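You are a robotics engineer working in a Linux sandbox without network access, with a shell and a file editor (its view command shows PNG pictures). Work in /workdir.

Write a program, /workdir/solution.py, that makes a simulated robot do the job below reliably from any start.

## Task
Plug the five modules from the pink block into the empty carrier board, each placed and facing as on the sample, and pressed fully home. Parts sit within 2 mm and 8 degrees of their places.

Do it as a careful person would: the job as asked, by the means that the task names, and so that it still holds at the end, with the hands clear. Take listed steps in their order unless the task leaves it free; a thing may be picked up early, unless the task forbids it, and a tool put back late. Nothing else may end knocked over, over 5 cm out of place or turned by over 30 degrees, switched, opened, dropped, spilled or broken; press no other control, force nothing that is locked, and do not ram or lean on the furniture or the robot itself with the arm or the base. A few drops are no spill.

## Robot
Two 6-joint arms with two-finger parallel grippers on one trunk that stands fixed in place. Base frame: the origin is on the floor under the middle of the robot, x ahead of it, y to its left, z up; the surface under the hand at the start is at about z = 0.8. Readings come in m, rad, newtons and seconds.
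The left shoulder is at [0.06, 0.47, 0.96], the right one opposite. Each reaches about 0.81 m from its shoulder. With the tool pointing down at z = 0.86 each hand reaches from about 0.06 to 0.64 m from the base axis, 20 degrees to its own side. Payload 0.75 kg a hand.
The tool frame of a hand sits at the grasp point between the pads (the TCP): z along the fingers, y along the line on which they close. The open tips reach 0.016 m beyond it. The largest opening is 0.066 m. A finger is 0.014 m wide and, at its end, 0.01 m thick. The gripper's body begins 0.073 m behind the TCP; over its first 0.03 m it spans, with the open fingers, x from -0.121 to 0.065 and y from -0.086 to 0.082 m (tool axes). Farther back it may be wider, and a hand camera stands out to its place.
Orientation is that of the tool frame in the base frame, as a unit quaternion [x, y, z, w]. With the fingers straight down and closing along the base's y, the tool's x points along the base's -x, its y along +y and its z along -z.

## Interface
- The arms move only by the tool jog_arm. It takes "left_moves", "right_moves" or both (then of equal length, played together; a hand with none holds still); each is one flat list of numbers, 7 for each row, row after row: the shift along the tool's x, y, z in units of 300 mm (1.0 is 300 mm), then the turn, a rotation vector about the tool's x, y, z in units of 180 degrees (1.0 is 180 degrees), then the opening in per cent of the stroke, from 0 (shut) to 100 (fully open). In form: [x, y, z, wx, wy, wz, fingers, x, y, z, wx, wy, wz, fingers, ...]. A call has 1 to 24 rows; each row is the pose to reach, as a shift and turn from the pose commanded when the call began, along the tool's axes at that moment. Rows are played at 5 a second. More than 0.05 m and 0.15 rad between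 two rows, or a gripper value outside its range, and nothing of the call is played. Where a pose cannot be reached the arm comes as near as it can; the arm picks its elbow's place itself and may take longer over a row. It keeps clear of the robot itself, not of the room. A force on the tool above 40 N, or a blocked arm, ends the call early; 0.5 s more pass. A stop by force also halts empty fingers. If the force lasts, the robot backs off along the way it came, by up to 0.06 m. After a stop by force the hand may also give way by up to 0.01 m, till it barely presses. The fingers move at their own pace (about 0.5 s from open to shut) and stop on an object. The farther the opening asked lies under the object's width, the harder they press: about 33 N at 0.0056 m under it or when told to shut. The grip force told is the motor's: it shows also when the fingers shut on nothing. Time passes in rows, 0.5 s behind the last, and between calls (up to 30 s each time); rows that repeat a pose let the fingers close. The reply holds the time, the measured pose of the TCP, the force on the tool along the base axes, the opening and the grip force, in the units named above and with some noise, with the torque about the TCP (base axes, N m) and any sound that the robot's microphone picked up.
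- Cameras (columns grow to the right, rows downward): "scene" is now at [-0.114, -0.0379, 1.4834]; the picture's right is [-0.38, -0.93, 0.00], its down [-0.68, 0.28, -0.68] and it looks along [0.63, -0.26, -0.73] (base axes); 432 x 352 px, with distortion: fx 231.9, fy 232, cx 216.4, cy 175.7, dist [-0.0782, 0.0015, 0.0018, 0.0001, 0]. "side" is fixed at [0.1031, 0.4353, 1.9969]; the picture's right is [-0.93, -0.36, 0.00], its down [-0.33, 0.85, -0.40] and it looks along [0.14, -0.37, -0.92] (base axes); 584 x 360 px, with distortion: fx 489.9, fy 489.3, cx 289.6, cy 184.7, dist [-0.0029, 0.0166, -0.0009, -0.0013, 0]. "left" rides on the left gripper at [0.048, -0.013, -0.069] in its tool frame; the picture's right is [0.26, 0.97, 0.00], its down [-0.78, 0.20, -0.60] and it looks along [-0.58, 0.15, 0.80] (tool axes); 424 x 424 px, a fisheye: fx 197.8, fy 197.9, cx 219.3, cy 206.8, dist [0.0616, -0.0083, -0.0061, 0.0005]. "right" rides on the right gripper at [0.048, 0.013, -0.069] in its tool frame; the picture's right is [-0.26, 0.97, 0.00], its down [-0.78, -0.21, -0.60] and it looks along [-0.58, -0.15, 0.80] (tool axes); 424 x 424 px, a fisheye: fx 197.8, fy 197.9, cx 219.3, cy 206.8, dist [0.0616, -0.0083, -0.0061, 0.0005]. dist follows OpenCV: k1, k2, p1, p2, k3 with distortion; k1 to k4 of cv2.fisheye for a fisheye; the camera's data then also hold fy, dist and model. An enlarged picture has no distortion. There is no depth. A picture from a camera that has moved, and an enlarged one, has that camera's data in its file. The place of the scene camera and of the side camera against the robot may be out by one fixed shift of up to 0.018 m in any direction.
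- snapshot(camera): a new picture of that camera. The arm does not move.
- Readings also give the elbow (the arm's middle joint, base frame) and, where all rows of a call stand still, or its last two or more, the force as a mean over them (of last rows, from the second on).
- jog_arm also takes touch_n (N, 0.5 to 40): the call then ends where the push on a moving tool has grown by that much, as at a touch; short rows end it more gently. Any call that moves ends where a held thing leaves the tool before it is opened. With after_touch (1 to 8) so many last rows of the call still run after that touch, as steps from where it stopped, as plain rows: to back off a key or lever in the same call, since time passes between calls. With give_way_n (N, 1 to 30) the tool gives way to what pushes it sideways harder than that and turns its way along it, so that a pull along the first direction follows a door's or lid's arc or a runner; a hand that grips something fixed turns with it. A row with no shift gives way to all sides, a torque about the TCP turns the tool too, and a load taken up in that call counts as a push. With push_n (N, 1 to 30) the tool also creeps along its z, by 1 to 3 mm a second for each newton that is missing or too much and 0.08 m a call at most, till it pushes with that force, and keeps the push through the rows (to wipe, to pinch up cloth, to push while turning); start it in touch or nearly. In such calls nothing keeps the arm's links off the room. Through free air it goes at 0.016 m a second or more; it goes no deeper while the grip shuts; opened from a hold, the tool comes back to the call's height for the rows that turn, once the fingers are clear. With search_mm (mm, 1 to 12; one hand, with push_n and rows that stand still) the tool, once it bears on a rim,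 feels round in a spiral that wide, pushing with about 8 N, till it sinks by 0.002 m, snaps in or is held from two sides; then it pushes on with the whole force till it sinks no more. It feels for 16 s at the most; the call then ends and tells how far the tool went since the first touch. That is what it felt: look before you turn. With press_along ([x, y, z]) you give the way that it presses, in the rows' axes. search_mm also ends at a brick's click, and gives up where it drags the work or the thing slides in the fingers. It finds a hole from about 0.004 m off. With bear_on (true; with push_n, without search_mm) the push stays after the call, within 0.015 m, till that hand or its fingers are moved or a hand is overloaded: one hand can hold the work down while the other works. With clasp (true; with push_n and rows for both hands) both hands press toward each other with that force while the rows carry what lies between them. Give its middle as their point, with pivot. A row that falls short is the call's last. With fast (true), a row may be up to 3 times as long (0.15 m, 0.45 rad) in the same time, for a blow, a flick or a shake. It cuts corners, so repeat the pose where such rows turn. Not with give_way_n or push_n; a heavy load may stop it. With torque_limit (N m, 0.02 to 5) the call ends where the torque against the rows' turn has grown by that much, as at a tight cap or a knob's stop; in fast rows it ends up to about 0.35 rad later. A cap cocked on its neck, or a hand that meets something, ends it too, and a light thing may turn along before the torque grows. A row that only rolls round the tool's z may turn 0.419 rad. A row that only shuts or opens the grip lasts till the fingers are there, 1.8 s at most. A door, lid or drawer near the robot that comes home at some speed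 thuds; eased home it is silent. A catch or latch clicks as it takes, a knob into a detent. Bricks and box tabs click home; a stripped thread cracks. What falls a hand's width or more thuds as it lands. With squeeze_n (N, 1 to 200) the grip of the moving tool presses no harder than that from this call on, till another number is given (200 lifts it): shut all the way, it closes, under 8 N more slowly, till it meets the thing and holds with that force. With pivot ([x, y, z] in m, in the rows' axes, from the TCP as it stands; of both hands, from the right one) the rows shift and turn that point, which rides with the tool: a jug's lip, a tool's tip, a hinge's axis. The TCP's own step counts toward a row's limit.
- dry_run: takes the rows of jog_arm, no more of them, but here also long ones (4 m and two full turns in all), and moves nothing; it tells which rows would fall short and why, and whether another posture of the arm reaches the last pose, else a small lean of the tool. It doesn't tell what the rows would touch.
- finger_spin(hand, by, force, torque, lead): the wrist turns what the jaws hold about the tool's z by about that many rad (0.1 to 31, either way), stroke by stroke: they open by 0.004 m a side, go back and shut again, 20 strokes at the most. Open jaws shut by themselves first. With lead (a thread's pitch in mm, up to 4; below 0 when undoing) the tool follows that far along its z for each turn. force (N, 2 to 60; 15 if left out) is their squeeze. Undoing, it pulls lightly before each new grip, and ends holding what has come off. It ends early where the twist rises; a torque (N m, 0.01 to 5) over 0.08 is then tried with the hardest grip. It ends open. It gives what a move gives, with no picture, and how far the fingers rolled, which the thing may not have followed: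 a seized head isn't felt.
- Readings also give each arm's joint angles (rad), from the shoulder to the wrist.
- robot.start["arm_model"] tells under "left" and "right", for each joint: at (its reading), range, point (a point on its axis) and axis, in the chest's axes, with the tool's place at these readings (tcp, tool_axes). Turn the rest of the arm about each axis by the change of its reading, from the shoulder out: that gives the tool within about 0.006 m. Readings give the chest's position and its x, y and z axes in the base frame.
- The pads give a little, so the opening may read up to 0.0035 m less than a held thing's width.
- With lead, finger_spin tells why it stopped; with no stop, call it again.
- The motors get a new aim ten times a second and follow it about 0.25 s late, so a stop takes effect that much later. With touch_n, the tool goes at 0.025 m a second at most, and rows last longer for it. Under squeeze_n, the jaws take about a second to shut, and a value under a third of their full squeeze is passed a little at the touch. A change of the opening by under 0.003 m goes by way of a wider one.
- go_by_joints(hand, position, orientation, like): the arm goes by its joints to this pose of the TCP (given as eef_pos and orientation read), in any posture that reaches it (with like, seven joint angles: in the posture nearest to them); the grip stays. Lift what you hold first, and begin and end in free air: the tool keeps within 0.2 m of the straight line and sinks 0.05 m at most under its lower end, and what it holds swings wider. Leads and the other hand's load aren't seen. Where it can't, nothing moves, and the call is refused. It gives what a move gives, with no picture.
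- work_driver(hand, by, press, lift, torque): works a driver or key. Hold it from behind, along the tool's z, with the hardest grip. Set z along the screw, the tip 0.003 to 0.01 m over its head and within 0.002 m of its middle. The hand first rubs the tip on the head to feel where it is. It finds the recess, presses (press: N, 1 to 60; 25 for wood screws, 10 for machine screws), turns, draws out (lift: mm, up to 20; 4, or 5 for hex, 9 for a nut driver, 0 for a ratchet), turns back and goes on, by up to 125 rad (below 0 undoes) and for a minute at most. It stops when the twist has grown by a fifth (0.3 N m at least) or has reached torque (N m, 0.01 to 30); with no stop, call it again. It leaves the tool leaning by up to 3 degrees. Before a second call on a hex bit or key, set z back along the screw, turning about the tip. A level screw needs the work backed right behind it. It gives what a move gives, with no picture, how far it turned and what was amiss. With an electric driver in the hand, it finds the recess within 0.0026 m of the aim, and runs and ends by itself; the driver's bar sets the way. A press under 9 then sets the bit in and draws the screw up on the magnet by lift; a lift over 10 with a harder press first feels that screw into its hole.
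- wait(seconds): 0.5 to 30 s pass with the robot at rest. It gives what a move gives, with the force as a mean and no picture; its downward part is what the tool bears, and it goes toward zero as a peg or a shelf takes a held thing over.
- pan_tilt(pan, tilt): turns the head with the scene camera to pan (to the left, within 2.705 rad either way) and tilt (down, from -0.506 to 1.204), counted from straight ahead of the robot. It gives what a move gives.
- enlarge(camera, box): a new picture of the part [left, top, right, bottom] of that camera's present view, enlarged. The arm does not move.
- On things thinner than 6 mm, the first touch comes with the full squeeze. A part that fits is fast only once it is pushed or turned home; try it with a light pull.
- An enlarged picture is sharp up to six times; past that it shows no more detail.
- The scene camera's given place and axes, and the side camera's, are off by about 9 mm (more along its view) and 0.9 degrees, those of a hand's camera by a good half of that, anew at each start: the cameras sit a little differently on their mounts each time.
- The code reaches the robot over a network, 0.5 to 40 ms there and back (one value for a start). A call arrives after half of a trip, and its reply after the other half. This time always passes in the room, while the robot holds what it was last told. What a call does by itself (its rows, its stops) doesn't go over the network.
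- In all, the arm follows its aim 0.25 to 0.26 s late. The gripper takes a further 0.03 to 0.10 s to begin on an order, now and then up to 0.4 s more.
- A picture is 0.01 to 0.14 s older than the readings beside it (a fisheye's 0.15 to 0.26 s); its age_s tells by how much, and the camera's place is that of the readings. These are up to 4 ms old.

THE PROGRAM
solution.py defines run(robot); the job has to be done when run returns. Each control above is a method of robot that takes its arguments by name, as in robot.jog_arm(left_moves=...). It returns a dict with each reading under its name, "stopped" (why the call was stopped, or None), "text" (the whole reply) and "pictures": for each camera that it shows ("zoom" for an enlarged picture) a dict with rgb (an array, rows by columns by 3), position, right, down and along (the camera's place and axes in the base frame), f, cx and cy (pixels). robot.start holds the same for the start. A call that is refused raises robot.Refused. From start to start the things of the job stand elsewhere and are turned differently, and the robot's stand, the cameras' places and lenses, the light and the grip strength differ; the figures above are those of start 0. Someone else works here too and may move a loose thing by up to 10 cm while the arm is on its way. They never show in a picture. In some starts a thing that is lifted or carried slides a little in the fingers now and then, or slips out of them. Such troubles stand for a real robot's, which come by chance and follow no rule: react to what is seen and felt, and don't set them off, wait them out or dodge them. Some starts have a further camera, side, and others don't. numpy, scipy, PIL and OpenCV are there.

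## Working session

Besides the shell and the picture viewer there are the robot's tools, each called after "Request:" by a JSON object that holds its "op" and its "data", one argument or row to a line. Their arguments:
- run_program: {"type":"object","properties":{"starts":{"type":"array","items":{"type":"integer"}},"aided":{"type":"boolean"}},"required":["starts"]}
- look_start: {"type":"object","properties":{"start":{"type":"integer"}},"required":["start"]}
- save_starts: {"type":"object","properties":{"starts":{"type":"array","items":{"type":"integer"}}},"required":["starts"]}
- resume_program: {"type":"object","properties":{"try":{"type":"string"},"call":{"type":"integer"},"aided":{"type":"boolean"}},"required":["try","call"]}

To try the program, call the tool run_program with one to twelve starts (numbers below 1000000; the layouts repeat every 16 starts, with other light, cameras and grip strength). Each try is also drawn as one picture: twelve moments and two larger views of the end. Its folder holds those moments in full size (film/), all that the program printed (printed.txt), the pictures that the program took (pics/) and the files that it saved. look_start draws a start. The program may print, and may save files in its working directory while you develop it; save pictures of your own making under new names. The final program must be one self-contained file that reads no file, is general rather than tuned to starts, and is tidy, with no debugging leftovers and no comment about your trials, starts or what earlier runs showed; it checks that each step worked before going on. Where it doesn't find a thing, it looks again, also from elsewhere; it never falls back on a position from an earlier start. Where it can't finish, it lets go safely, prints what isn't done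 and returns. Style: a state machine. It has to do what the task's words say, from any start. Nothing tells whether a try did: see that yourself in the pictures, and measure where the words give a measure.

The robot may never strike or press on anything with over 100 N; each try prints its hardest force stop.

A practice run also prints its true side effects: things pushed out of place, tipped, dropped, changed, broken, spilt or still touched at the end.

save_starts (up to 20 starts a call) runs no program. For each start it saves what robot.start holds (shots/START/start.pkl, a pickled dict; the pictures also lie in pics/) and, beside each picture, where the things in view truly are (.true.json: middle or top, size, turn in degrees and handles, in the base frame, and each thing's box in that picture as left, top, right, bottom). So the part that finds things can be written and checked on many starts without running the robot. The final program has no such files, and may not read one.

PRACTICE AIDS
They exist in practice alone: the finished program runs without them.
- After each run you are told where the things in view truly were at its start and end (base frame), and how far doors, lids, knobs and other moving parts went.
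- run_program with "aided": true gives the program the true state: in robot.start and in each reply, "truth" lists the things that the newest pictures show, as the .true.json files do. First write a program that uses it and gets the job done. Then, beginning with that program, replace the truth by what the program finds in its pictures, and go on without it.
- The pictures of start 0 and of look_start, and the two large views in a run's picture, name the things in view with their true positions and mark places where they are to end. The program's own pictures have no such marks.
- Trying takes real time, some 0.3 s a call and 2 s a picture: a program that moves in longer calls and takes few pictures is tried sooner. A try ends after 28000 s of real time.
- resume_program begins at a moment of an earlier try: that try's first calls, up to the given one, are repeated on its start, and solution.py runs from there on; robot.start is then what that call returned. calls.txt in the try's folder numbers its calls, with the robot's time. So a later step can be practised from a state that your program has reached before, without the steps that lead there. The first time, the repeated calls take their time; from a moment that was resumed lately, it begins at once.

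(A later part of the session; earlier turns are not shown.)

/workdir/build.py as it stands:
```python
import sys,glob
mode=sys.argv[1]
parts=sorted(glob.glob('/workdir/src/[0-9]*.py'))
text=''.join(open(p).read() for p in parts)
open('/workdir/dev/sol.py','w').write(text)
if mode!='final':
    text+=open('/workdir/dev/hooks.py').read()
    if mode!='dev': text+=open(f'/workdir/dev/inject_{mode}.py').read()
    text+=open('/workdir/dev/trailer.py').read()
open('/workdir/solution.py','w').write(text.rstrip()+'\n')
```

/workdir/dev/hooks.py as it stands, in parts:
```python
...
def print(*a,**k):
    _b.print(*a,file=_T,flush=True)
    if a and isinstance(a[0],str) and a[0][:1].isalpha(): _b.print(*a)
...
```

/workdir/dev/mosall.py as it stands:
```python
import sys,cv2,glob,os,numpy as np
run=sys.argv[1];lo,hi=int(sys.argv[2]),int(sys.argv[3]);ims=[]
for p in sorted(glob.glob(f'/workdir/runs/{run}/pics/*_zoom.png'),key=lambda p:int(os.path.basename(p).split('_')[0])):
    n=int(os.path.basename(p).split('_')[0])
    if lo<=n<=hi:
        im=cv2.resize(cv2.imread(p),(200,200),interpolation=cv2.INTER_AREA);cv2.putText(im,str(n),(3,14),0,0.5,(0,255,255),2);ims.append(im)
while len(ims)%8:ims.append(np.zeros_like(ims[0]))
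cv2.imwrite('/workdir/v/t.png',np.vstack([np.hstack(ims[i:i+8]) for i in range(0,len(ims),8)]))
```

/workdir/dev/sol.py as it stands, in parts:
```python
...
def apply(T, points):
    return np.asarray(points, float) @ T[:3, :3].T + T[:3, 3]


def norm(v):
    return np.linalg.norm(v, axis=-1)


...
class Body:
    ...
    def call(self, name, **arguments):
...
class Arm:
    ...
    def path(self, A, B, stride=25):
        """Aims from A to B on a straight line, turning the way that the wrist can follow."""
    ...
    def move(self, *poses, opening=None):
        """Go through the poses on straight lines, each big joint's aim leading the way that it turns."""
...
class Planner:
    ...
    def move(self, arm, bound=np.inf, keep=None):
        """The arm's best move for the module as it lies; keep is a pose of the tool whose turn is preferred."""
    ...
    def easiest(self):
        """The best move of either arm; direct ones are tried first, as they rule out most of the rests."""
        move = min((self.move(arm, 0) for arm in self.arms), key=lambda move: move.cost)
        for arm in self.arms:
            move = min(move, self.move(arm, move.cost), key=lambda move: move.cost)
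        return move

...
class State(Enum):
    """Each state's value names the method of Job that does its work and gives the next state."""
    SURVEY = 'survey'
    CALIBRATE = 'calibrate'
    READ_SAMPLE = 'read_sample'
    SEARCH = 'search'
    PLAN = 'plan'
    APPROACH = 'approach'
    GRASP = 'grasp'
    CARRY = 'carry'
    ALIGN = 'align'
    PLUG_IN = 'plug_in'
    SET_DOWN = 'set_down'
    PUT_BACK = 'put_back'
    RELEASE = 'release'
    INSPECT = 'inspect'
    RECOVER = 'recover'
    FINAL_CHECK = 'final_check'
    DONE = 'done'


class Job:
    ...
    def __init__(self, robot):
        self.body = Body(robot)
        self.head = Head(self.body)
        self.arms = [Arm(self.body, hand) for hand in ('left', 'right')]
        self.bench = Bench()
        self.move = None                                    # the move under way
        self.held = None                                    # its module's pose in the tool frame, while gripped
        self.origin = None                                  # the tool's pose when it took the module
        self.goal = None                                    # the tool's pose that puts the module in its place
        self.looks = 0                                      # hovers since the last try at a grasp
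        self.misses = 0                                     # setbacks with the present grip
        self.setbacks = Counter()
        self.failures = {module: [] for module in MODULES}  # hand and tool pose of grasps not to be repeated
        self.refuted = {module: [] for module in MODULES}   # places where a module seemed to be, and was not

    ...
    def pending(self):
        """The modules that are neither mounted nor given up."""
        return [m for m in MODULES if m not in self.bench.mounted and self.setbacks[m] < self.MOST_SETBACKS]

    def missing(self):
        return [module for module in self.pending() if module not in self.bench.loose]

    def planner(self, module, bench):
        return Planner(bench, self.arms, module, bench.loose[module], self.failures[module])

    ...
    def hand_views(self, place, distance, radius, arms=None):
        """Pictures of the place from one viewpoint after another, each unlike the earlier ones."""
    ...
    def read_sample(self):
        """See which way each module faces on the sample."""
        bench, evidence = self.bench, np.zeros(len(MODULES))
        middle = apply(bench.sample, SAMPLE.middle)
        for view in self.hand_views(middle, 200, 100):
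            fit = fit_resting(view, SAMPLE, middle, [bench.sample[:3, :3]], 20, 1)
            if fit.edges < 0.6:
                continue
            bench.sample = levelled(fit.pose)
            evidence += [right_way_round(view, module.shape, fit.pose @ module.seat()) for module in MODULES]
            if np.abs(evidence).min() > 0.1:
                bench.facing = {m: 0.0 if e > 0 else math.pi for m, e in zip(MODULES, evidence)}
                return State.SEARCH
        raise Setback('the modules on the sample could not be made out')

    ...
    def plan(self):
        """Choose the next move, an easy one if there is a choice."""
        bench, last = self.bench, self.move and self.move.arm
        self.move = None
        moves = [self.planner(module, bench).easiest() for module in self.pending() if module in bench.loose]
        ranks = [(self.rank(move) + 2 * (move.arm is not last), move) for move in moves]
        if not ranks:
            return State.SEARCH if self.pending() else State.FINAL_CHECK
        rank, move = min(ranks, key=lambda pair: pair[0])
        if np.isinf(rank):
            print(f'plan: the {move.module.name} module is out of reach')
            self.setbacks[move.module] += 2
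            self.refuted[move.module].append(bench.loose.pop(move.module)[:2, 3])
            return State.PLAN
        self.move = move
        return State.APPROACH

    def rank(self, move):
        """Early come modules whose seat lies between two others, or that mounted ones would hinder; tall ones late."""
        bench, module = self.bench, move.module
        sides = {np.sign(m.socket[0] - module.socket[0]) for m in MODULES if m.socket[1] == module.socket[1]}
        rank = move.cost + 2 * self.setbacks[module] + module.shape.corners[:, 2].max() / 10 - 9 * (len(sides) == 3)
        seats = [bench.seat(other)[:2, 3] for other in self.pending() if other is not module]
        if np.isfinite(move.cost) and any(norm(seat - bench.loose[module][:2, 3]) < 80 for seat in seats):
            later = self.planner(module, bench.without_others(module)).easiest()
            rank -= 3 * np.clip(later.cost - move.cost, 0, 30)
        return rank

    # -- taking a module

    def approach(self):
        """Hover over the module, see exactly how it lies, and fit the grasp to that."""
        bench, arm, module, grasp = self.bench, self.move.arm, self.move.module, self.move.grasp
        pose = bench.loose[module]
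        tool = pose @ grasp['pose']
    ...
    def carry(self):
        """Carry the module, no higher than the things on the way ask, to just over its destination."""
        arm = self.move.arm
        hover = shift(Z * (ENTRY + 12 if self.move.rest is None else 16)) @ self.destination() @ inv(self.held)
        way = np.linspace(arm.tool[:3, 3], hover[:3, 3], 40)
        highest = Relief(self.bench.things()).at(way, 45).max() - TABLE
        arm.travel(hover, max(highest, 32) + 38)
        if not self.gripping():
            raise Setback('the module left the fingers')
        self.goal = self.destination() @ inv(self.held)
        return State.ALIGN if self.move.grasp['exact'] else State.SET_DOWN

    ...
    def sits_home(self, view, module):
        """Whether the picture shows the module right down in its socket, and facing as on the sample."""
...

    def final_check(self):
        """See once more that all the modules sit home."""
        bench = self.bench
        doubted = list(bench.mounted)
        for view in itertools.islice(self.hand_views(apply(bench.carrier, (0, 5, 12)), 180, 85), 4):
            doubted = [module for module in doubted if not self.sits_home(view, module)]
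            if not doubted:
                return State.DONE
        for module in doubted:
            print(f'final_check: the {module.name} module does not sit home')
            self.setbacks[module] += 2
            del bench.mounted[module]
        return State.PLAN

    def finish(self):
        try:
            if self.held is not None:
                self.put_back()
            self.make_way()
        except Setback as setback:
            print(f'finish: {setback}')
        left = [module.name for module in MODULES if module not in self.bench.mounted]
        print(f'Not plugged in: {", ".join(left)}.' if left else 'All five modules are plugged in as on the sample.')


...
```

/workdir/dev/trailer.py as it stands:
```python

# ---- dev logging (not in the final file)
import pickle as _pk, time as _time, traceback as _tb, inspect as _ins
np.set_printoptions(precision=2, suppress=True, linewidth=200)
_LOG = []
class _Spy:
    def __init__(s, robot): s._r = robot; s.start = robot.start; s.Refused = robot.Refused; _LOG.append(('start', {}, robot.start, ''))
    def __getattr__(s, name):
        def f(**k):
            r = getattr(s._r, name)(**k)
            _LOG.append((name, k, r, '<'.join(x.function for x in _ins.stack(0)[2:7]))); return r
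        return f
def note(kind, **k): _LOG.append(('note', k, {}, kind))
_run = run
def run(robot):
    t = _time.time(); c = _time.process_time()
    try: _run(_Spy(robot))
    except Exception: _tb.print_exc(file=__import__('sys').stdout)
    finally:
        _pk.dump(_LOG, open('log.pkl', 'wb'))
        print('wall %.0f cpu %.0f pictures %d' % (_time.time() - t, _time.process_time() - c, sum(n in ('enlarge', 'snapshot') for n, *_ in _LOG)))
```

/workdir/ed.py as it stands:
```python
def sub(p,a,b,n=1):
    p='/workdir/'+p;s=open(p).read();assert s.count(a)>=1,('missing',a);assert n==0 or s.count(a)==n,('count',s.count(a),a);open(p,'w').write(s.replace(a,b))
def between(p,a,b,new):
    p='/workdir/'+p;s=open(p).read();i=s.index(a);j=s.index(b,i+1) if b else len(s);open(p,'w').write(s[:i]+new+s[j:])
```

```bash
cd /workdir/dev && python3 - <<'EOF'
import sys; sys.path[:0]=['/workdir','/workdir/dev']
from ed import *
p='src/50_job.py'
sub(p,"    FINAL_CHECK = 'final_check'\n","    CHECK = 'check'\n")
sub(p,"""        self.setbacks = Counter()
""","""        self.jolted = False                                 # whether an arm was stopped since the last check
        self.setbacks = Counter()
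""")
sub(p,"""        self.move = None
        moves = [self.planner(module, bench).easiest() for module in self.pending() if module in bench.loose]
""","""        self.move = None
        if not self.pending() or (self.jolted and bench.mounted):
            return State.CHECK
        self.jolted = False
        moves = [self.planner(module, bench).easiest() for module in self.pending() if module in bench.loose]
""")
sub(p,"            return State.SEARCH if self.pending() else State.FINAL_CHECK\n","            return State.SEARCH\n")
sub(p,"""            rank -= 3 * np.clip(later.cost - move.cost, 0, 30)
        return rank
""","""            rank -= 3 * np.clip(later.cost - move.cost, 0, 30)
        return rank + 150 * self.crowded(module)

    def crowded(self, module):
        \"\"\"Whether a loose module lies so near this one's seat that it could get caught under it.\"\"\"
        seat = self.bench.seat(module)[:2, 3]
        return any(norm(pose[:2, 3] - seat) < module.shape.radius + other.shape.radius
                   for other, pose in self.bench.loose.items() if other is not module)
""")
sub(p,"""        arm = self.move.arm
        self.body.call('wait', seconds=1)
""","""        arm = self.move.arm
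        self.jolted |= arm.astray
        self.body.call('wait', seconds=1)
""")
between(p,"    def final_check(self):","    def finish(self):",'''    def check(self):
        """After a jolt, and at the end, see that the mounted modules still sit home."""
        bench = self.bench
        self.jolted = False
        doubted = list(bench.mounted)
        for view in itertools.islice(self.hand_views(apply(bench.carrier, (0, 5, 12)), 180, 85), 4):
            doubted = [module for module in doubted if not self.sits_home(view, module)]
            if not doubted:
                break
        for module in doubted:
            print(f'check: the {module.name} module does not sit home')
            self.setbacks[module] += 2
            del bench.mounted[module]
        if not self.pending():
            return State.DONE
        return State.SEARCH if self.missing() else State.PLAN

''')
EOF
cd /workdir && python3 build.py drop && diff <(cat dev/solution_022.py) dev/sol.py
```

```text
1139c1139
<     FINAL_CHECK = 'final_check'
---
>     CHECK = 'check'
1157a1158
>         self.jolted = False                                 # whether an arm was stopped since the last check
1352a1354,1356
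>         if not self.pending() or (self.jolted and bench.mounted):
>             return State.CHECK
>         self.jolted = False
1356c1360
<             return State.SEARCH if self.pending() else State.FINAL_CHECK
---
>             return State.SEARCH
1375c1379,1385
<         return rank
---
>         return rank + 150 * self.crowded(module)
> 
>     def crowded(self, module):
>         """Whether a loose module lies so near this one's seat that it could get caught under it."""
>         seat = self.bench.seat(module)[:2, 3]
>         return any(norm(pose[:2, 3] - seat) < module.shape.radius + other.shape.radius
>                    for other, pose in self.bench.loose.items() if other is not module)
1595a1606
>         self.jolted |= arm.astray
1611,1612c1622,1623
<     def final_check(self):
<         """See once more that all the modules sit home."""
---
>     def check(self):
>         """After a jolt, and at the end, see that the mounted modules still sit home."""
1613a1625
>         self.jolted = False
1618c1630
<                 return State.DONE
---
>                 break
1620c1632
<             print(f'final_check: the {module.name} module does not sit home')
---
>             print(f'check: the {module.name} module does not sit home')
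1623c1635,1637
<         return State.PLAN
---
>         if not self.pending():
>             return State.DONE
>         return State.SEARCH if self.missing() else State.PLAN
```

Request:
{"op": "run_program", "data": {
  "starts": [50,53,55,57,60,63],
  "aided": true
}}

```text
start 50: the program ran to its end; ended at 745 s after 412 calls; force stops 0; side effects: none; picture: runs/023_start50/film.png
truly, at the start (base frame, m): purple controller module middle [0.502, -0.06, 0.808], turned 23.0 degrees; green radio module middle [0.284, 0.072, 0.808], turned -50.0 degrees; red thumbstick module middle [0.37, -0.151, 0.819], turned -140.0 degrees; blue screen module middle [0.431, 0.093, 0.811], turned -154.0 degrees; yellow keypad module middle [0.307, -0.144, 0.81], turned -42.0 degrees; white trackball middle [0.505, -0.125, 0.818], turned -89.0 degrees; black parts tray middle [0.505, -0.125, 0.808], turned -89.0 degrees; pink antistatic block middle [0.378, -0.016, 0.804], turned -90.0 degrees; flux brush middle [0.55, 0.05, 0.808], turned -90.0 degrees; small green lead board middle [0.63, -0.1, 0.804], turned -90.0 degrees; solder reel middle [0.697, -0.23, 0.813], turned -90.0 degrees; sponge middle [0.65, 0.07, 0.816]; bench cloth middle [0.623, 0.288, 0.801]; direction pad middle [0.586, -0.487, 0.827], turned to 0.0 degrees (shut 0.0, open 5.0); gamepad front shell middle [0.586, -0.506, 0.814], turned -90.0 degrees
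truly, at the end (base frame, m): purple controller module middle [0.403, 0.162, 0.82], turned -90.0 degrees; green radio module middle [0.403, 0.099, 0.82], turned -90.0 degrees; red thumbstick module middle [0.355, 0.185, 0.832], turned -90.0 degrees; blue screen module middle [0.355, 0.14, 0.82], turned -90.0 degrees; yellow keypad module middle [0.355, 0.095, 0.823], turned -90.0 degrees; direction pad middle [0.586, -0.487, 0.827], turned to 0.0 degrees (shut 0.0, open 5.0); gamepad front shell middle [0.586, -0.506, 0.814], turned -90.0 degrees; gamepad back shell middle [0.575, -0.663, 0.821], turned -90.0 degrees; bench cloth middle [0.623, 0.288, 0.801]; thumbstick cap middle [0.664, -0.47, 0.811], turned -90.0 degrees; green circuit board middle [0.672, -0.56, 0.803], turned -90.0 degrees; grid mat middle [0.677, -0.55, 0.801], turned -90.0 degrees; white trackball middle [0.505, -0.125, 0.818], turned -89.0 degrees
truly, parts that move: direction pad turns from 0 (shut) to 5 (open) degrees: 0 at the start, 0 to 0 on the way, 0 at the end; right rear paddle slides from 0 (shut) to 1 (open) mm: -0 at the start, -0 to -0 on the way, -0 at the end
drop injected at 0.4 blue [416. 115. 850.]
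carry (screen): injected
approach (radio): the module is not where it was
drop injected at 1.0 green [408. 108. 844.]
carry (radio): injected
drop injected at 1.0 yellow [362. 100. 840.]
carry (keypad): injected
approach (radio): the module is not where it was
All five modules are plugged in as on the sample.
wall 738 cpu 239 pictures 71

start 53: the program ran to its end; ended at 442 s after 285 calls; force stops 0; side effects: none; picture: runs/023_start53/film.png
truly, at the start (base frame, m): purple controller module middle [0.295, -0.184, 0.808], turned -22.0 degrees; green radio module middle [0.442, -0.027, 0.808], turned 90.0 degrees; red thumbstick module middle [0.22, -0.046, 0.819], turned 0.0 degrees; blue screen module middle [0.442, 0.078, 0.807], turned 36.0 degrees; yellow keypad module middle [0.243, 0.041, 0.81], turned -170.0 degrees; white trackball middle [0.388, -0.208, 0.818], turned -88.0 degrees; black parts tray middle [0.388, -0.208, 0.808], turned -88.0 degrees; pink antistatic block middle [0.328, -0.066, 0.804], turned -90.0 degrees; flux brush middle [0.5, 0.0, 0.808], turned -90.0 degrees; bench cloth middle [0.573, 0.238, 0.801]; sponge middle [0.6, 0.02, 0.816]; small green lead board middle [0.58, -0.15, 0.804], turned -90.0 degrees; solder reel middle [0.647, -0.28, 0.813], turned -90.0 degrees
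truly, at the end (base frame, m): purple controller module middle [0.353, 0.112, 0.82], turned -89.0 degrees; green radio module middle [0.353, 0.05, 0.82], turned -90.0 degrees; red thumbstick module middle [0.305, 0.135, 0.832], turned -90.0 degrees; blue screen module middle [0.305, 0.09, 0.82], turned -90.0 degrees; yellow keypad module middle [0.305, 0.045, 0.823], turned -90.0 degrees; direction pad middle [0.537, -0.537, 0.827], turned to 0.0 degrees (shut 0.0, open 5.0); gamepad front shell middle [0.536, -0.556, 0.814], turned -90.0 degrees; white trackball middle [0.388, -0.208, 0.818], turned -88.0 degrees; black parts tray middle [0.388, -0.208, 0.808], turned -88.0 degrees; left rear paddle middle [0.525, -0.673, 0.83], slid to -0.0 (shut 0.0, open 0.001); thumbstick cap middle [0.614, -0.52, 0.811], turned -90.0 degrees; gamepad back shell middle [0.525, -0.713, 0.821], turned -90.0 degrees; clear sensor lens middle [0.623, -0.544, 0.806], turned -90.0 degrees; bench cloth middle [0.573, 0.238, 0.801]; green circuit board middle [0.623, -0.61, 0.803], turned -90.0 degrees; grid mat middle [0.627, -0.6, 0.801], turned -90.0 degrees
truly, parts that move: direction pad turns from 0 (shut) to 5 (open) degrees: 0 at the start, 0 to 0 on the way, 0 at the end; left rear paddle slides from 0 (shut) to 1 (open) mm: -0 at the start, -0 to -0 on the way, -0 at the end; right rear paddle slides from 0 (shut) to 1 (open) mm: -0 at the start, -0 to -0 on the way, -0 at the end
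drop injected at 0.4 blue [411.  99. 852.]
carry (screen): injected
drop injected at 0.85 blue [335. 104. 848.]
carry (screen): injected
drop injected at 0.7 green [326. -22. 860.]
carry (radio): injected
All five modules are plugged in as on the sample.
wall 391 cpu 87 pictures 54

start 55: the program ran to its end; ended at 426 s after 304 calls; force stops 0; side effects: none; picture: runs/023_start55/film.png
truly, at the start (base frame, m): purple controller module middle [0.271, -0.07, 0.808], turned 94.0 degrees; green radio module middle [0.472, -0.003, 0.808], turned 117.0 degrees; red thumbstick module middle [0.498, -0.08, 0.819], turned -135.0 degrees; blue screen module middle [0.392, -0.216, 0.807], turned -160.0 degrees; yellow keypad module middle [0.32, -0.243, 0.81], turned -172.0 degrees; pink antistatic block middle [0.378, -0.116, 0.804], turned -90.0 degrees; flux brush middle [0.55, -0.05, 0.808], turned -90.0 degrees; white trackball middle [0.471, -0.223, 0.818], turned -89.0 degrees; black parts tray middle [0.471, -0.223, 0.808], turned -89.0 degrees; sponge middle [0.65, -0.03, 0.816]; bench cloth middle [0.623, 0.188, 0.801]; small green lead board middle [0.63, -0.2, 0.804], turned -90.0 degrees
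truly, at the end (base frame, m): purple controller module middle [0.403, 0.062, 0.82], turned -90.0 degrees; green radio module middle [0.403, 0.0, 0.82], turned -91.0 degrees; red thumbstick module middle [0.355, 0.085, 0.832], turned -90.0 degrees; blue screen module middle [0.355, 0.04, 0.82], turned -89.0 degrees; yellow keypad module middle [0.355, -0.005, 0.823], turned -90.0 degrees; white trackball middle [0.471, -0.223, 0.818], turned -89.0 degrees; black parts tray middle [0.471, -0.223, 0.808], turned -89.0 degrees; direction pad middle [0.587, -0.587, 0.827], turned to 0.0 degrees (shut 0.0, open 5.0); gamepad front shell middle [0.586, -0.606, 0.814], turned -90.0 degrees; pink antistatic block middle [0.378, -0.116, 0.804], turned -90.0 degrees; thumbstick cap middle [0.664, -0.57, 0.811], turned -90.0 degrees
truly, parts that move: direction pad turns from 0 (shut) to 5 (open) degrees: 0 at the start, 0 to 0 on the way, 0 at the end
grasp (screen): the fingers closed to 0.2 mm
drop injected at 1.0 green [ 359. -101.  836.]
carry (radio): injected
All five modules are plugged in as on the sample.
wall 349 cpu 53 pictures 47

start 57: the program ran to its end; ended at 833 s after 512 calls; force stops 0; side effects: none; picture: runs/023_start57/film.png
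truly, at the start (base frame, m): purple controller module middle [0.542, -0.017, 0.808], turned -6.0 degrees; green radio module middle [0.521, -0.139, 0.808], turned 162.0 degrees; red thumbstick module middle [0.317, 0.018, 0.812], turned 19.0 degrees; blue screen module middle [0.336, -0.075, 0.807], turned 110.0 degrees; yellow keypad module middle [0.554, 0.071, 0.81], turned 61.0 degrees; pink antistatic block middle [0.428, -0.066, 0.804], turned -90.0 degrees; white trackball middle [0.525, -0.215, 0.818], turned -62.0 degrees; black parts tray middle [0.525, -0.215, 0.808], turned -62.0 degrees; flux brush middle [0.6, 0.0, 0.808], turned -90.0 degrees
truly, at the end (base frame, m): purple controller module middle [0.453, 0.112, 0.82], turned -90.0 degrees; green radio module middle [0.453, 0.049, 0.82], turned -90.0 degrees; red thumbstick module middle [0.404, 0.135, 0.832], turned -90.0 degrees; blue screen module middle [0.405, 0.09, 0.82], turned -90.0 degrees; yellow keypad module middle [0.405, 0.045, 0.823], turned -90.0 degrees; direction pad middle [0.636, -0.537, 0.827], turned to 0.0 degrees (shut 0.0, open 5.0); white trackball middle [0.525, -0.215, 0.818], turned -62.0 degrees; black parts tray middle [0.525, -0.215, 0.808], turned -62.0 degrees; gamepad front shell middle [0.636, -0.556, 0.814], turned -90.0 degrees; thumbstick cap middle [0.714, -0.52, 0.811], turned -90.0 degrees; gamepad back shell middle [0.625, -0.713, 0.821], turned -90.0 degrees
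truly, parts that move: direction pad turns from 0 (shut) to 5 (open) degrees: 0 at the start, 0 to 0 on the way, 0 at the end
grasp (screen): the fingers were held up 1.5 mm above the grasp
grasp (screen): the fingers were held up 1.8 mm above the grasp
drop injected at 1.0 green [434.  48. 842.]
carry (radio): injected
drop injected at 0.7 green [394. -23. 861.]
carry (radio): injected
drop injected at 0.7 blue [359. -57. 857.]
carry (screen): injected
All five modules are plugged in as on the sample.
wall 739 cpu 184 pictures 81

start 60: the program ran to its end; ended at 342 s after 262 calls; force stops 0; side effects: none; picture: runs/023_start60/film.png
truly, at the start (base frame, m): purple controller module middle [0.332, -0.084, 0.808], turned 174.0 degrees; green radio module middle [0.249, 0.125, 0.808], turned 68.0 degrees; red thumbstick module middle [0.353, 0.094, 0.819], turned -159.0 degrees; blue screen module middle [0.238, 0.032, 0.807], turned 1.0 degrees; yellow keypad module middle [0.44, 0.156, 0.81], turned 34.0 degrees; pink antistatic block middle [0.328, 0.034, 0.804], turned -90.0 degrees; white trackball middle [0.449, -0.109, 0.818], turned -88.0 degrees; black parts tray middle [0.449, -0.109, 0.808], turned -88.0 degrees; flux brush middle [0.5, 0.1, 0.808], turned -90.0 degrees; small green lead board middle [0.58, -0.05, 0.804], turned -90.0 degrees; sponge middle [0.6, 0.12, 0.816]; bench cloth middle [0.573, 0.338, 0.801]; solder reel middle [0.647, -0.18, 0.813], turned -90.0 degrees; soldering iron middle [0.73, -0.05, 0.828], turned -90.0 degrees; iron rest middle [0.73, -0.068, 0.82], turned -90.0 degrees
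truly, at the end (base frame, m): purple controller module middle [0.353, 0.212, 0.82], turned -90.0 degrees; green radio module middle [0.353, 0.15, 0.82], turned -89.0 degrees; red thumbstick module middle [0.305, 0.235, 0.832], turned -90.0 degrees; blue screen module middle [0.305, 0.19, 0.82], turned -90.0 degrees; yellow keypad module middle [0.305, 0.145, 0.823], turned -90.0 degrees; direction pad middle [0.536, -0.437, 0.827], turned to 0.0 degrees (shut 0.0, open 5.0); gamepad front shell middle [0.536, -0.456, 0.814], turned -90.0 degrees; left rear paddle middle [0.525, -0.573, 0.83], slid to -0.0 (shut 0.0, open 0.001); gamepad back shell middle [0.525, -0.613, 0.821], turned -90.0 degrees; right rear paddle middle [0.525, -0.654, 0.83], slid to -0.0 (shut 0.0, open 0.001); bench cloth middle [0.573, 0.338, 0.801]; thumbstick cap middle [0.614, -0.42, 0.811], turned -90.0 degrees; clear sensor lens middle [0.622, -0.444, 0.806], turned -90.0 degrees; green circuit board middle [0.622, -0.51, 0.803], turned -90.0 degrees; right shoulder bumper middle [0.602, -0.587, 0.809], turned -90.0 degrees; grid mat middle [0.627, -0.5, 0.801], turned -90.0 degrees
truly, parts that move: direction pad turns from 0 (shut) to 5 (open) degrees: 0 at the start, 0 to 0 on the way, 0 at the end; right rear paddle slides from 0 (shut) to 1 (open) mm: -0 at the start, -0 to -0 on the way, -0 at the end; left rear paddle slides from 0 (shut) to 1 (open) mm: -0 at the start, -0 to -0 on the way, -0 at the end
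drop injected at 0.1 blue [249.  38. 827.]
carry (screen): injected
approach (keypad): the module is not where it was
drop injected at 1.0 yellow [313. 149. 846.]
carry (keypad): injected
All five modules are plugged in as on the sample.
wall 245 cpu 29 pictures 46

start 63: the program ran to its end; ended at 591 s after 368 calls; force stops 0; side effects: none; picture: runs/023_start63/film.png
truly, at the start (base frame, m): purple controller module middle [0.293, -0.149, 0.808], turned 56.0 degrees; green radio module middle [0.302, 0.086, 0.808], turned -94.0 degrees; red thumbstick module middle [0.272, -0.062, 0.819], turned -69.0 degrees; blue screen module middle [0.353, -0.085, 0.807], turned -21.0 degrees; yellow keypad module middle [0.378, 0.054, 0.809], turned 169.0 degrees; pink antistatic block middle [0.381, -0.011, 0.804], turned -88.0 degrees; white trackball middle [0.402, -0.153, 0.818], turned -103.0 degrees; flux brush middle [0.55, 0.05, 0.808], turned -90.0 degrees; black parts tray middle [0.402, -0.153, 0.808], turned -103.0 degrees; sponge middle [0.65, 0.07, 0.816]; bench cloth middle [0.623, 0.288, 0.801]; small green lead board middle [0.63, -0.1, 0.804], turned -90.0 degrees
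truly, at the end (base frame, m): purple controller module middle [0.403, 0.162, 0.82], turned -90.0 degrees; green radio module middle [0.403, 0.1, 0.82], turned -90.0 degrees; red thumbstick module middle [0.355, 0.185, 0.832], turned -90.0 degrees; blue screen module middle [0.355, 0.14, 0.82], turned -90.0 degrees; yellow keypad module middle [0.355, 0.095, 0.823], turned -90.0 degrees; direction pad middle [0.586, -0.487, 0.827], turned to 0.0 degrees (shut 0.0, open 5.0); gamepad front shell middle [0.586, -0.506, 0.814], turned -90.0 degrees; white trackball middle [0.402, -0.153, 0.818], turned -103.0 degrees; gamepad back shell middle [0.575, -0.663, 0.821], turned -90.0 degrees; black parts tray middle [0.402, -0.153, 0.808], turned -103.0 degrees; bench cloth middle [0.623, 0.288, 0.801]; thumbstick cap middle [0.664, -0.47, 0.811], turned -90.0 degrees; green circuit board middle [0.672, -0.56, 0.803], turned -90.0 degrees; grid mat middle [0.677, -0.55, 0.801], turned -90.0 degrees; right shoulder bumper middle [0.652, -0.637, 0.809], turned -90.0 degrees; left shoulder bumper middle [0.669, -0.633, 0.811], turned -90.0 degrees
truly, parts that move: direction pad turns from 0 (shut) to 5 (open) degrees: 0 at the start, 0 to 0 on the way, 0 at the end; right rear paddle slides from 0 (shut) to 1 (open) mm: -0 at the start, -0 to -0 on the way, -0 at the end
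drop injected at 0.7 yellow [360.  53. 857.]
carry (keypad): injected
drop injected at 0.85 blue [360.  -4. 858.]
carry (screen): injected
drop injected at 0.85 purple [402. 167. 877.]
carry (controller): injected
All five modules are plugged in as on the sample.
wall 525 cpu 125 pictures 60
```

```bash
cd /workdir && python3 build.py final && mkdir -p dev/src_024 && cp src/* dev/src_024/ && md5sum solution.py && python3 -m py_compile solution.py && awk 'length>120{print FILENAME": "FNR}' solution.py; grep -n -i -E "truth|open\(|pickle|inject|trial|start [0-9]|debug|TODO" solution.py; grep -c "" solution.py; grep -c CHECK runs/023_start5*/trace.txt runs/023_start6*/trace.txt; sed -n 1,45p solution.py
```

```text
114e1bfc0b8721341001a6caf2bd3ac7  solution.py
1651
runs/023_start50/trace.txt:2
runs/023_start53/trace.txt:2
runs/023_start55/trace.txt:2
runs/023_start57/trace.txt:1
runs/023_start60/trace.txt:2
runs/023_start63/trace.txt:2
"""Plug five modules into the carrier board, each placed and facing as on the sample.

Lengths are in mm, angles in rad, poses are 4 x 4 matrices.  The world frame is the robot's
base frame as the scene camera sees it; each arm is calibrated against the carrier board.
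"""
import copy
import itertools
import math
from collections import Counter
from contextlib import suppress
from dataclasses import dataclass
from enum import Enum
from functools import cached_property

import cv2
import numpy as np
from scipy.optimize import least_squares
from scipy.spatial import ConvexHull
from scipy.spatial.transform import Rotation

DEG = math.pi / 180
X, Y, Z = np.eye(3)
TABLE = 800.0


# ---------------------------------------------------------------- poses

def frame(R=np.eye(3), p=(0, 0, 0)):
    T = np.eye(4)
    T[:3, :3], T[:3, 3] = R, p
    return T


def shift(p):
    return frame(p=p)


def inv(T):
    return frame(T[:3, :3].T, -T[:3, :3].T @ T[:3, 3])


def turn(vector):
    return cv2.Rodrigues(np.asarray(vector, float))[0]
```

Request:
{"op": "run_program", "data": {
  "starts": [3138,20002,31411,42820,54229,65638,77047,88456,99865]
}}

```text
start 3138: the program ran to its end; ended at 387 s after 285 calls; force stops 0; side effects: none; picture: runs/024_start3138/film.png
truly, at the start (base frame, m): purple controller module middle [0.502, -0.06, 0.808], turned 24.0 degrees; green radio module middle [0.284, 0.072, 0.808], turned -50.0 degrees; red thumbstick module middle [0.37, -0.151, 0.819], turned -140.0 degrees; blue screen module middle [0.431, 0.093, 0.811], turned -154.0 degrees; yellow keypad module middle [0.307, -0.144, 0.81], turned -42.0 degrees; pink antistatic block middle [0.378, -0.016, 0.804], turned -90.0 degrees; white trackball middle [0.505, -0.125, 0.818], turned -89.0 degrees; black parts tray middle [0.505, -0.125, 0.808], turned -89.0 degrees; flux brush middle [0.55, 0.05, 0.808], turned -90.0 degrees; small green lead board middle [0.63, -0.1, 0.804], turned -90.0 degrees; sponge middle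 [0.65, 0.07, 0.816]; bench cloth middle [0.623, 0.288, 0.801]; solder reel middle [0.697, -0.23, 0.813], turned -90.0 degrees
truly, at the end (base frame, m): purple controller module middle [0.403, 0.162, 0.82], turned -90.0 degrees; green radio module middle [0.403, 0.1, 0.82], turned -91.0 degrees; red thumbstick module middle [0.355, 0.185, 0.832], turned -90.0 degrees; blue screen module middle [0.355, 0.14, 0.82], turned -90.0 degrees; yellow keypad module middle [0.355, 0.095, 0.823], turned -90.0 degrees; direction pad middle [0.587, -0.487, 0.827], turned to 0.0 degrees (shut 0.0, open 5.0); gamepad front shell middle [0.586, -0.506, 0.814], turned -90.0 degrees; gamepad back shell middle [0.575, -0.663, 0.821], turned -90.0 degrees; thumbstick cap middle [0.664, -0.47, 0.811], turned -90.0 degrees; white trackball middle [0.505, -0.125, 0.818], turned -89.0 degrees; bench cloth middle [0.623, 0.288, 0.801]; black parts tray middle [0.505, -0.125, 0.808], turned -89.0 degrees; green circuit board middle [0.673, -0.56, 0.803], turned -90.0 degrees
truly, parts that move: direction pad turns from 0 (shut) to 5 (open) degrees: 0 at the start, 0 to 0 on the way, 0 at the end; right rear paddle slides from 0 (shut) to 1 (open) mm: -0 at the start, -0 to -0 on the way, -0 at the end
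approach (radio): the module is not where it was
All five modules are plugged in as on the sample.

start 20002: the program ran to its end; ended at 397 s after 283 calls; force stops 0; side effects: none; picture: runs/024_start20002/film.png
truly, at the start (base frame, m): purple controller module middle [0.502, -0.06, 0.808], turned 24.0 degrees; green radio module middle [0.284, 0.072, 0.808], turned -50.0 degrees; red thumbstick module middle [0.37, -0.151, 0.819], turned -140.0 degrees; blue screen module middle [0.431, 0.093, 0.811], turned -154.0 degrees; yellow keypad module middle [0.307, -0.144, 0.81], turned -42.0 degrees; pink antistatic block middle [0.378, -0.016, 0.804], turned -90.0 degrees; white trackball middle [0.505, -0.125, 0.818], turned -89.0 degrees; black parts tray middle [0.505, -0.125, 0.808], turned -89.0 degrees; flux brush middle [0.55, 0.05, 0.808], turned -90.0 degrees; small green lead board middle [0.63, -0.1, 0.804], turned -90.0 degrees; sponge middle [0.65, 0.07, 0.816]; bench cloth middle [0.623, 0.288, 0.801]; solder reel middle [0.697, -0.23, 0.813], turned -90.0 degrees
truly, at the end (base frame, m): purple controller module middle [0.403, 0.162, 0.82], turned -90.0 degrees; green radio module middle [0.403, 0.1, 0.82], turned -90.0 degrees; red thumbstick module middle [0.355, 0.185, 0.832], turned -90.0 degrees; blue screen module middle [0.355, 0.14, 0.82], turned -90.0 degrees; yellow keypad module middle [0.355, 0.095, 0.823], turned -90.0 degrees; direction pad middle [0.587, -0.487, 0.827], turned to 0.0 degrees (shut 0.0, open 5.0); gamepad front shell middle [0.586, -0.506, 0.814], turned -90.0 degrees; gamepad back shell middle [0.575, -0.663, 0.821], turned -90.0 degrees; thumbstick cap middle [0.664, -0.47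, 0.811], turned -90.0 degrees; bench cloth middle [0.623, 0.288, 0.801]; white trackball middle [0.505, -0.125, 0.818], turned -89.0 degrees; green circuit board middle [0.673, -0.56, 0.803], turned -90.0 degrees; black parts tray middle [0.505, -0.125, 0.808], turned -89.0 degrees; grid mat middle [0.677, -0.55, 0.801], turned -90.0 degrees; white ball holder middle [0.717, -0.497, 0.819], turned -90.0 degrees
truly, parts that move: direction pad turns from 0 (shut) to 5 (open) degrees: 0 at the start, 0 to 0 on the way, 0 at the end; right rear paddle slides from 0 (shut) to 1 (open) mm: -0 at the start, -0 to -0 on the way, -0 at the end
All five modules are plugged in as on the sample.

start 31411: the program ran to its end; ended at 365 s after 260 calls; force stops 0; side effects: none; picture: runs/024_start31411/film.png
truly, at the start (base frame, m): purple controller module middle [0.495, -0.103, 0.808], turned 170.0 degrees; green radio module middle [0.501, -0.178, 0.808], turned -15.0 degrees; red thumbstick module middle [0.321, -0.274, 0.819], turned -164.0 degrees; blue screen module middle [0.45, -0.046, 0.807], turned -92.0 degrees; yellow keypad module middle [0.377, -0.342, 0.81], turned -99.0 degrees; white trackball middle [0.452, -0.319, 0.818], turned -56.0 degrees; black parts tray middle [0.452, -0.319, 0.808], turned -56.0 degrees; pink antistatic block middle [0.378, -0.166, 0.804], turned -90.0 degrees; small green lead board middle [0.63, -0.25, 0.804], turned -90.0 degrees; flux brush middle [0.55, -0.1, 0.808], turned -90.0 degrees; solder reel middle [0.697, -0.38, 0.813], turned -90.0 degrees; sponge middle [0.65, -0.08, 0.816]; bench cloth middle [0.623, 0.138, 0.801]
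truly, at the end (base frame, m): purple controller module middle [0.403, 0.012, 0.82], turned -90.0 degrees; green radio module middle [0.403, -0.05, 0.82], turned -90.0 degrees; red thumbstick module middle [0.355, 0.035, 0.832], turned -90.0 degrees; blue screen module middle [0.355, -0.01, 0.82], turned -89.0 degrees; yellow keypad module middle [0.355, -0.055, 0.823], turned -90.0 degrees; white trackball middle [0.452, -0.319, 0.818], turned -56.0 degrees; black parts tray middle [0.452, -0.319, 0.808], turned -56.0 degrees; pink antistatic block middle [0.378, -0.166, 0.804], turned -90.0 degrees; direction pad middle [0.586, -0.637, 0.827], turned to 0.0 degrees (shut 0.0, open 5.0); gamepad front shell middle [0.586, -0.656, 0.814], turned -90.0 degrees
truly, parts that move: direction pad turns from 0 (shut) to 5 (open) degrees: 0 at the start, 0 to 0 on the way, 0 at the end
grasp (screen): the fingers were held up 7.1 mm above the grasp
All five modules are plugged in as on the sample.

start 42820: the program ran to its end; ended at 632 s after 531 calls; force stops 0; side effects: none; picture: runs/024_start42820/film.png
truly, at the start (base frame, m): purple controller module middle [0.408, -0.205, 0.808], turned -64.0 degrees; green radio module middle [0.555, -0.16, 0.808], turned -1.0 degrees; red thumbstick module middle [0.589, 0.053, 0.819], turned -80.0 degrees; blue screen module middle [0.378, -0.027, 0.807], turned -146.0 degrees; yellow keypad module middle [0.597, -0.043, 0.81], turned 32.0 degrees; pink antistatic block middle [0.478, -0.066, 0.804], turned -90.0 degrees; white trackball middle [0.492, -0.22, 0.818], turned -108.0 degrees; black parts tray middle [0.492, -0.22, 0.808], turned -108.0 degrees; flux brush middle [0.65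, 0.0, 0.808], turned -90.0 degrees
truly, at the end (base frame, m): purple controller module middle [0.503, 0.112, 0.82], turned -90.0 degrees; green radio module middle [0.503, 0.05, 0.82], turned -90.0 degrees; red thumbstick module middle [0.455, 0.134, 0.832], turned -90.0 degrees; blue screen module middle [0.455, 0.09, 0.82], turned -90.0 degrees; yellow keypad module middle [0.455, 0.044, 0.823], turned -90.0 degrees; white trackball middle [0.492, -0.22, 0.818], turned -108.0 degrees; black parts tray middle [0.492, -0.22, 0.808], turned -108.0 degrees; direction pad middle [0.686, -0.537, 0.827], turned to 0.0 degrees (shut 0.0, open 5.0); gamepad front shell middle [0.686, -0.556, 0.814], turned -90.0 degrees
truly, parts that move: direction pad turns from 0 (shut) to 5 (open) degrees: 0 at the start, 0 to 0 on the way, 0 at the end
plug_in (keypad): the module did not snap home
plug_in (keypad): the module did not snap home
plug_in (keypad): the module did not snap home
plug_in (keypad): the module did not snap home
All five modules are plugged in as on the sample.

start 54229: the program ran to its end; ended at 338 s after 231 calls; force stops 0; side effects: none; picture: runs/024_start54229/film.png
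truly, at the start (base frame, m): purple controller module middle [0.295, -0.184, 0.808], turned -22.0 degrees; green radio module middle [0.442, -0.027, 0.808], turned 90.0 degrees; red thumbstick module middle [0.22, -0.046, 0.819], turned 0.0 degrees; blue screen module middle [0.442, 0.078, 0.807], turned 36.0 degrees; yellow keypad module middle [0.243, 0.041, 0.81], turned -170.0 degrees; pink antistatic block middle [0.328, -0.066, 0.804], turned -90.0 degrees; white trackball middle [0.388, -0.208, 0.818], turned -88.0 degrees; flux brush middle [0.5, 0.0, 0.808], turned -90.0 degrees; black parts tray middle [0.388, -0.208, 0.808], turned -88.0 degrees; bench cloth middle [0.573, 0.238, 0.801]; sponge middle [0.6, 0.02, 0.816]; small green lead board middle [0.58, -0.15, 0.804], turned -90.0 degrees
truly, at the end (base frame, m): purple controller module middle [0.353, 0.112, 0.82], turned -90.0 degrees; green radio module middle [0.353, 0.05, 0.82], turned -90.0 degrees; red thumbstick module middle [0.305, 0.135, 0.832], turned -90.0 degrees; blue screen module middle [0.305, 0.09, 0.82], turned -90.0 degrees; yellow keypad module middle [0.305, 0.045, 0.823], turned -90.0 degrees; direction pad middle [0.537, -0.537, 0.827], turned to 0.0 degrees (shut 0.0, open 5.0); gamepad front shell middle [0.536, -0.556, 0.814], turned -90.0 degrees; white trackball middle [0.388, -0.208, 0.818], turned -88.0 degrees; black parts tray middle [0.388, -0.208, 0.808], turned -88.0 degrees; thumbstick cap middle [0.614, -0.52, 0.811], turned -90.0 degrees; clear sensor lens middle [0.623, -0.544, 0.806], turned -90.0 degrees; green circuit board middle [0.623, -0.61, 0.803], turned -90.0 degrees; white ball holder middle [0.667, -0.547, 0.819], turned -90.0 degrees;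 grid mat middle [0.627, -0.6, 0.801], turned -90.0 degrees; gamepad back shell middle [0.525, -0.713, 0.821], turned -90.0 degrees; bench cloth middle [0.573, 0.238, 0.801]
truly, parts that move: direction pad turns from 0 (shut) to 5 (open) degrees: 0 at the start, 0 to 0 on the way, 0 at the end
approach (screen): the module is not where it was
All five modules are plugged in as on the sample.

start 65638: the program ran to its end; ended at 927 s after 530 calls; force stops 0; side effects: none; picture: runs/024_start65638/film.png
truly, at the start (base frame, m): purple controller module middle [0.448, -0.308, 0.808], turned 129.0 degrees; green radio module middle [0.422, -0.228, 0.808], turned -34.0 degrees; red thumbstick module middle [0.545, -0.13, 0.819], turned 31.0 degrees; blue screen module middle [0.321, -0.154, 0.807], turned 96.0 degrees; yellow keypad module middle [0.509, 0.07, 0.81], turned 155.0 degrees; pink antistatic block middle [0.428, -0.166, 0.804], turned -90.0 degrees; flux brush middle [0.6, -0.1, 0.808], turned -90.0 degrees; white trackball middle [0.531, -0.289, 0.818], turned -77.0 degrees; bench cloth middle [0.673, 0.138, 0.801]; black parts tray middle [0.531, -0.289, 0.808], turned -77.0 degrees; sponge middle [0.7, -0.08, 0.816]
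truly, at the end (base frame, m): purple controller module middle [0.453, 0.012, 0.82], turned -90.0 degrees; green radio module middle [0.453, -0.05, 0.82], turned -90.0 degrees; red thumbstick module middle [0.405, 0.035, 0.832], turned -90.0 degrees; blue screen module middle [0.405, -0.01, 0.82], turned -90.0 degrees; yellow keypad module middle [0.405, -0.055, 0.823], turned -90.0 degrees; white trackball middle [0.531, -0.289, 0.818], turned -77.0 degrees; black parts tray middle [0.531, -0.289, 0.808], turned -77.0 degrees; pink antistatic block middle [0.421, -0.168, 0.804], turned -90.0 degrees; direction pad middle [0.637, -0.637, 0.827], turned to 0.0 degrees (shut 0.0, open 5.0); gamepad front shell middle [0.636, -0.656, 0.814], turned -90.0 degrees
truly, parts that move: direction pad turns from 0 (shut) to 5 (open) degrees: 0 at the start, 0 to 0 on the way, 0 at the end
approach (thumbstick): the module is not where it was
grasp (thumbstick): the fingers were held up 4.8 mm above the grasp
check: the keypad module does not sit home
plan: the keypad module is out of reach
All five modules are plugged in as on the sample.

start 77047: the program ran to its end; ended at 385 s after 286 calls; force stops 0; side effects: none; picture: runs/024_start77047/film.png
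truly, at the start (base frame, m): purple controller module middle [0.271, -0.07, 0.808], turned 94.0 degrees; green radio module middle [0.472, -0.003, 0.808], turned 117.0 degrees; red thumbstick module middle [0.498, -0.08, 0.819], turned -135.0 degrees; blue screen module middle [0.392, -0.216, 0.807], turned -160.0 degrees; yellow keypad module middle [0.32, -0.243, 0.81], turned -172.0 degrees; pink antistatic block middle [0.378, -0.116, 0.804], turned -90.0 degrees; white trackball middle [0.471, -0.223, 0.818], turned -89.0 degrees; black parts tray middle [0.471, -0.223, 0.808], turned -89.0 degrees; flux brush middle [0.55, -0.05, 0.808], turned -90.0 degrees; small green lead board middle [0.63, -0.2, 0.804], turned -90.0 degrees
truly, at the end (base frame, m): purple controller module middle [0.403, 0.062, 0.82], turned -90.0 degrees; green radio module middle [0.403, 0.0, 0.82], turned -90.0 degrees; red thumbstick module middle [0.355, 0.086, 0.832], turned -90.0 degrees; blue screen module middle [0.355, 0.04, 0.82], turned -90.0 degrees; yellow keypad module middle [0.355, -0.005, 0.823], turned -90.0 degrees; white trackball middle [0.471, -0.223, 0.818], turned -89.0 degrees; direction pad middle [0.587, -0.587, 0.827], turned to 0.0 degrees (shut 0.0, open 5.0); black parts tray middle [0.471, -0.223, 0.808], turned -89.0 degrees; gamepad front shell middle [0.586, -0.606, 0.814], turned -90.0 degrees; pink antistatic block middle [0.375, -0.116, 0.804], turned -90.0 degrees; thumbstick cap middle [0.664, -0.57, 0.811], turned -90.0 degrees
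truly, parts that move: direction pad turns from 0 (shut) to 5 (open) degrees: 0 at the start, 0 to 0 on the way, 0 at the end
All five modules are plugged in as on the sample.

start 88456: the program ran to its end; ended at 464 s after 320 calls; force stops 0; side effects: none; picture: runs/024_start88456/film.png
truly, at the start (base frame, m): purple controller module middle [0.536, -0.104, 0.808], turned 56.0 degrees; green radio module middle [0.346, -0.217, 0.808], turned 174.0 degrees; red thumbstick module middle [0.325, -0.12, 0.819], turned 48.0 degrees; blue screen module middle [0.334, 0.022, 0.807], turned 166.0 degrees; yellow keypad module middle [0.526, 0.052, 0.81], turned 138.0 degrees; pink antistatic block middle [0.428, -0.066, 0.804], turned -90.0 degrees; flux brush middle [0.6, 0.0, 0.808], turned -90.0 degrees; white trackball middle [0.487, -0.215, 0.818], turned -101.0 degrees; black parts tray middle [0.487, -0.215, 0.808], turned -101.0 degrees; bench cloth middle [0.673, 0.238, 0.801]; sponge middle [0.7, 0.02, 0.816]
truly, at the end (base frame, m): purple controller module middle [0.453, 0.112, 0.82], turned -90.0 degrees; green radio module middle [0.453, 0.05, 0.82], turned -90.0 degrees; red thumbstick module middle [0.405, 0.135, 0.832], turned -91.0 degrees; blue screen module middle [0.405, 0.09, 0.82], turned -91.0 degrees; yellow keypad module middle [0.405, 0.045, 0.823], turned -90.0 degrees; white trackball middle [0.487, -0.215, 0.818], turned -101.0 degrees; black parts tray middle [0.487, -0.215, 0.808], turned -101.0 degrees; direction pad middle [0.636, -0.537, 0.827], turned to 0.0 degrees (shut 0.0, open 5.0); gamepad front shell middle [0.636, -0.556, 0.814], turned -90.0 degrees; thumbstick cap middle [0.714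, -0.52, 0.811], turned -90.0 degrees
truly, parts that move: direction pad turns from 0 (shut) to 5 (open) degrees: 0 at the start, 0 to 0 on the way, 0 at the end
approach (controller): jog_arm was refused: row 11 steps farther than a row can; nothing moved
All five modules are plugged in as on the sample.

start 99865: the program ran to its end; ended at 806 s after 537 calls; force stops 0; side effects: none; picture: runs/024_start99865/film.png
truly, at the start (base frame, m): purple controller module middle [0.542, -0.017, 0.808], turned -6.0 degrees; green radio module middle [0.521, -0.139, 0.808], turned 162.0 degrees; red thumbstick module middle [0.317, 0.018, 0.812], turned 19.0 degrees; blue screen module middle [0.336, -0.075, 0.807], turned 110.0 degrees; yellow keypad module middle [0.554, 0.071, 0.81], turned 61.0 degrees; pink antistatic block middle [0.428, -0.066, 0.804], turned -90.0 degrees; white trackball middle [0.525, -0.214, 0.818], turned -62.0 degrees; black parts tray middle [0.525, -0.214, 0.808], turned -62.0 degrees; flux brush middle [0.6, 0.0, 0.808], turned -90.0 degrees; small green lead board middle [0.68, -0.15, 0.804], turned -90.0 degrees
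truly, at the end (base frame, m): purple controller module middle [0.453, 0.112, 0.82], turned -90.0 degrees; green radio module middle [0.453, 0.05, 0.82], turned -91.0 degrees; red thumbstick module middle [0.405, 0.135, 0.832], turned -90.0 degrees; blue screen module middle [0.405, 0.09, 0.82], turned -89.0 degrees; yellow keypad module middle [0.405, 0.045, 0.823], turned -90.0 degrees; direction pad middle [0.637, -0.537, 0.827], turned to 0.0 degrees (shut 0.0, open 5.0); white trackball middle [0.525, -0.214, 0.818], turned -62.0 degrees; black parts tray middle [0.525, -0.214, 0.808], turned -62.0 degrees; gamepad front shell middle [0.636, -0.556, 0.814], turned -90.0 degrees
truly, parts that move: direction pad turns from 0 (shut) to 5 (open) degrees: 0 at the start, 0 to 0 on the way, 0 at the end
inspect (thumbstick): the module is not where it was
inspect (thumbstick): the module is not where it was
grasp (thumbstick): the fingers closed to 0.0 mm
All five modules are plugged in as on the sample.
```

```bash
cd /workdir && python3 dev/mosall.py 024_start65638 62 900 && cp v/t.png v/t1.png
```

```text
(no output)
```

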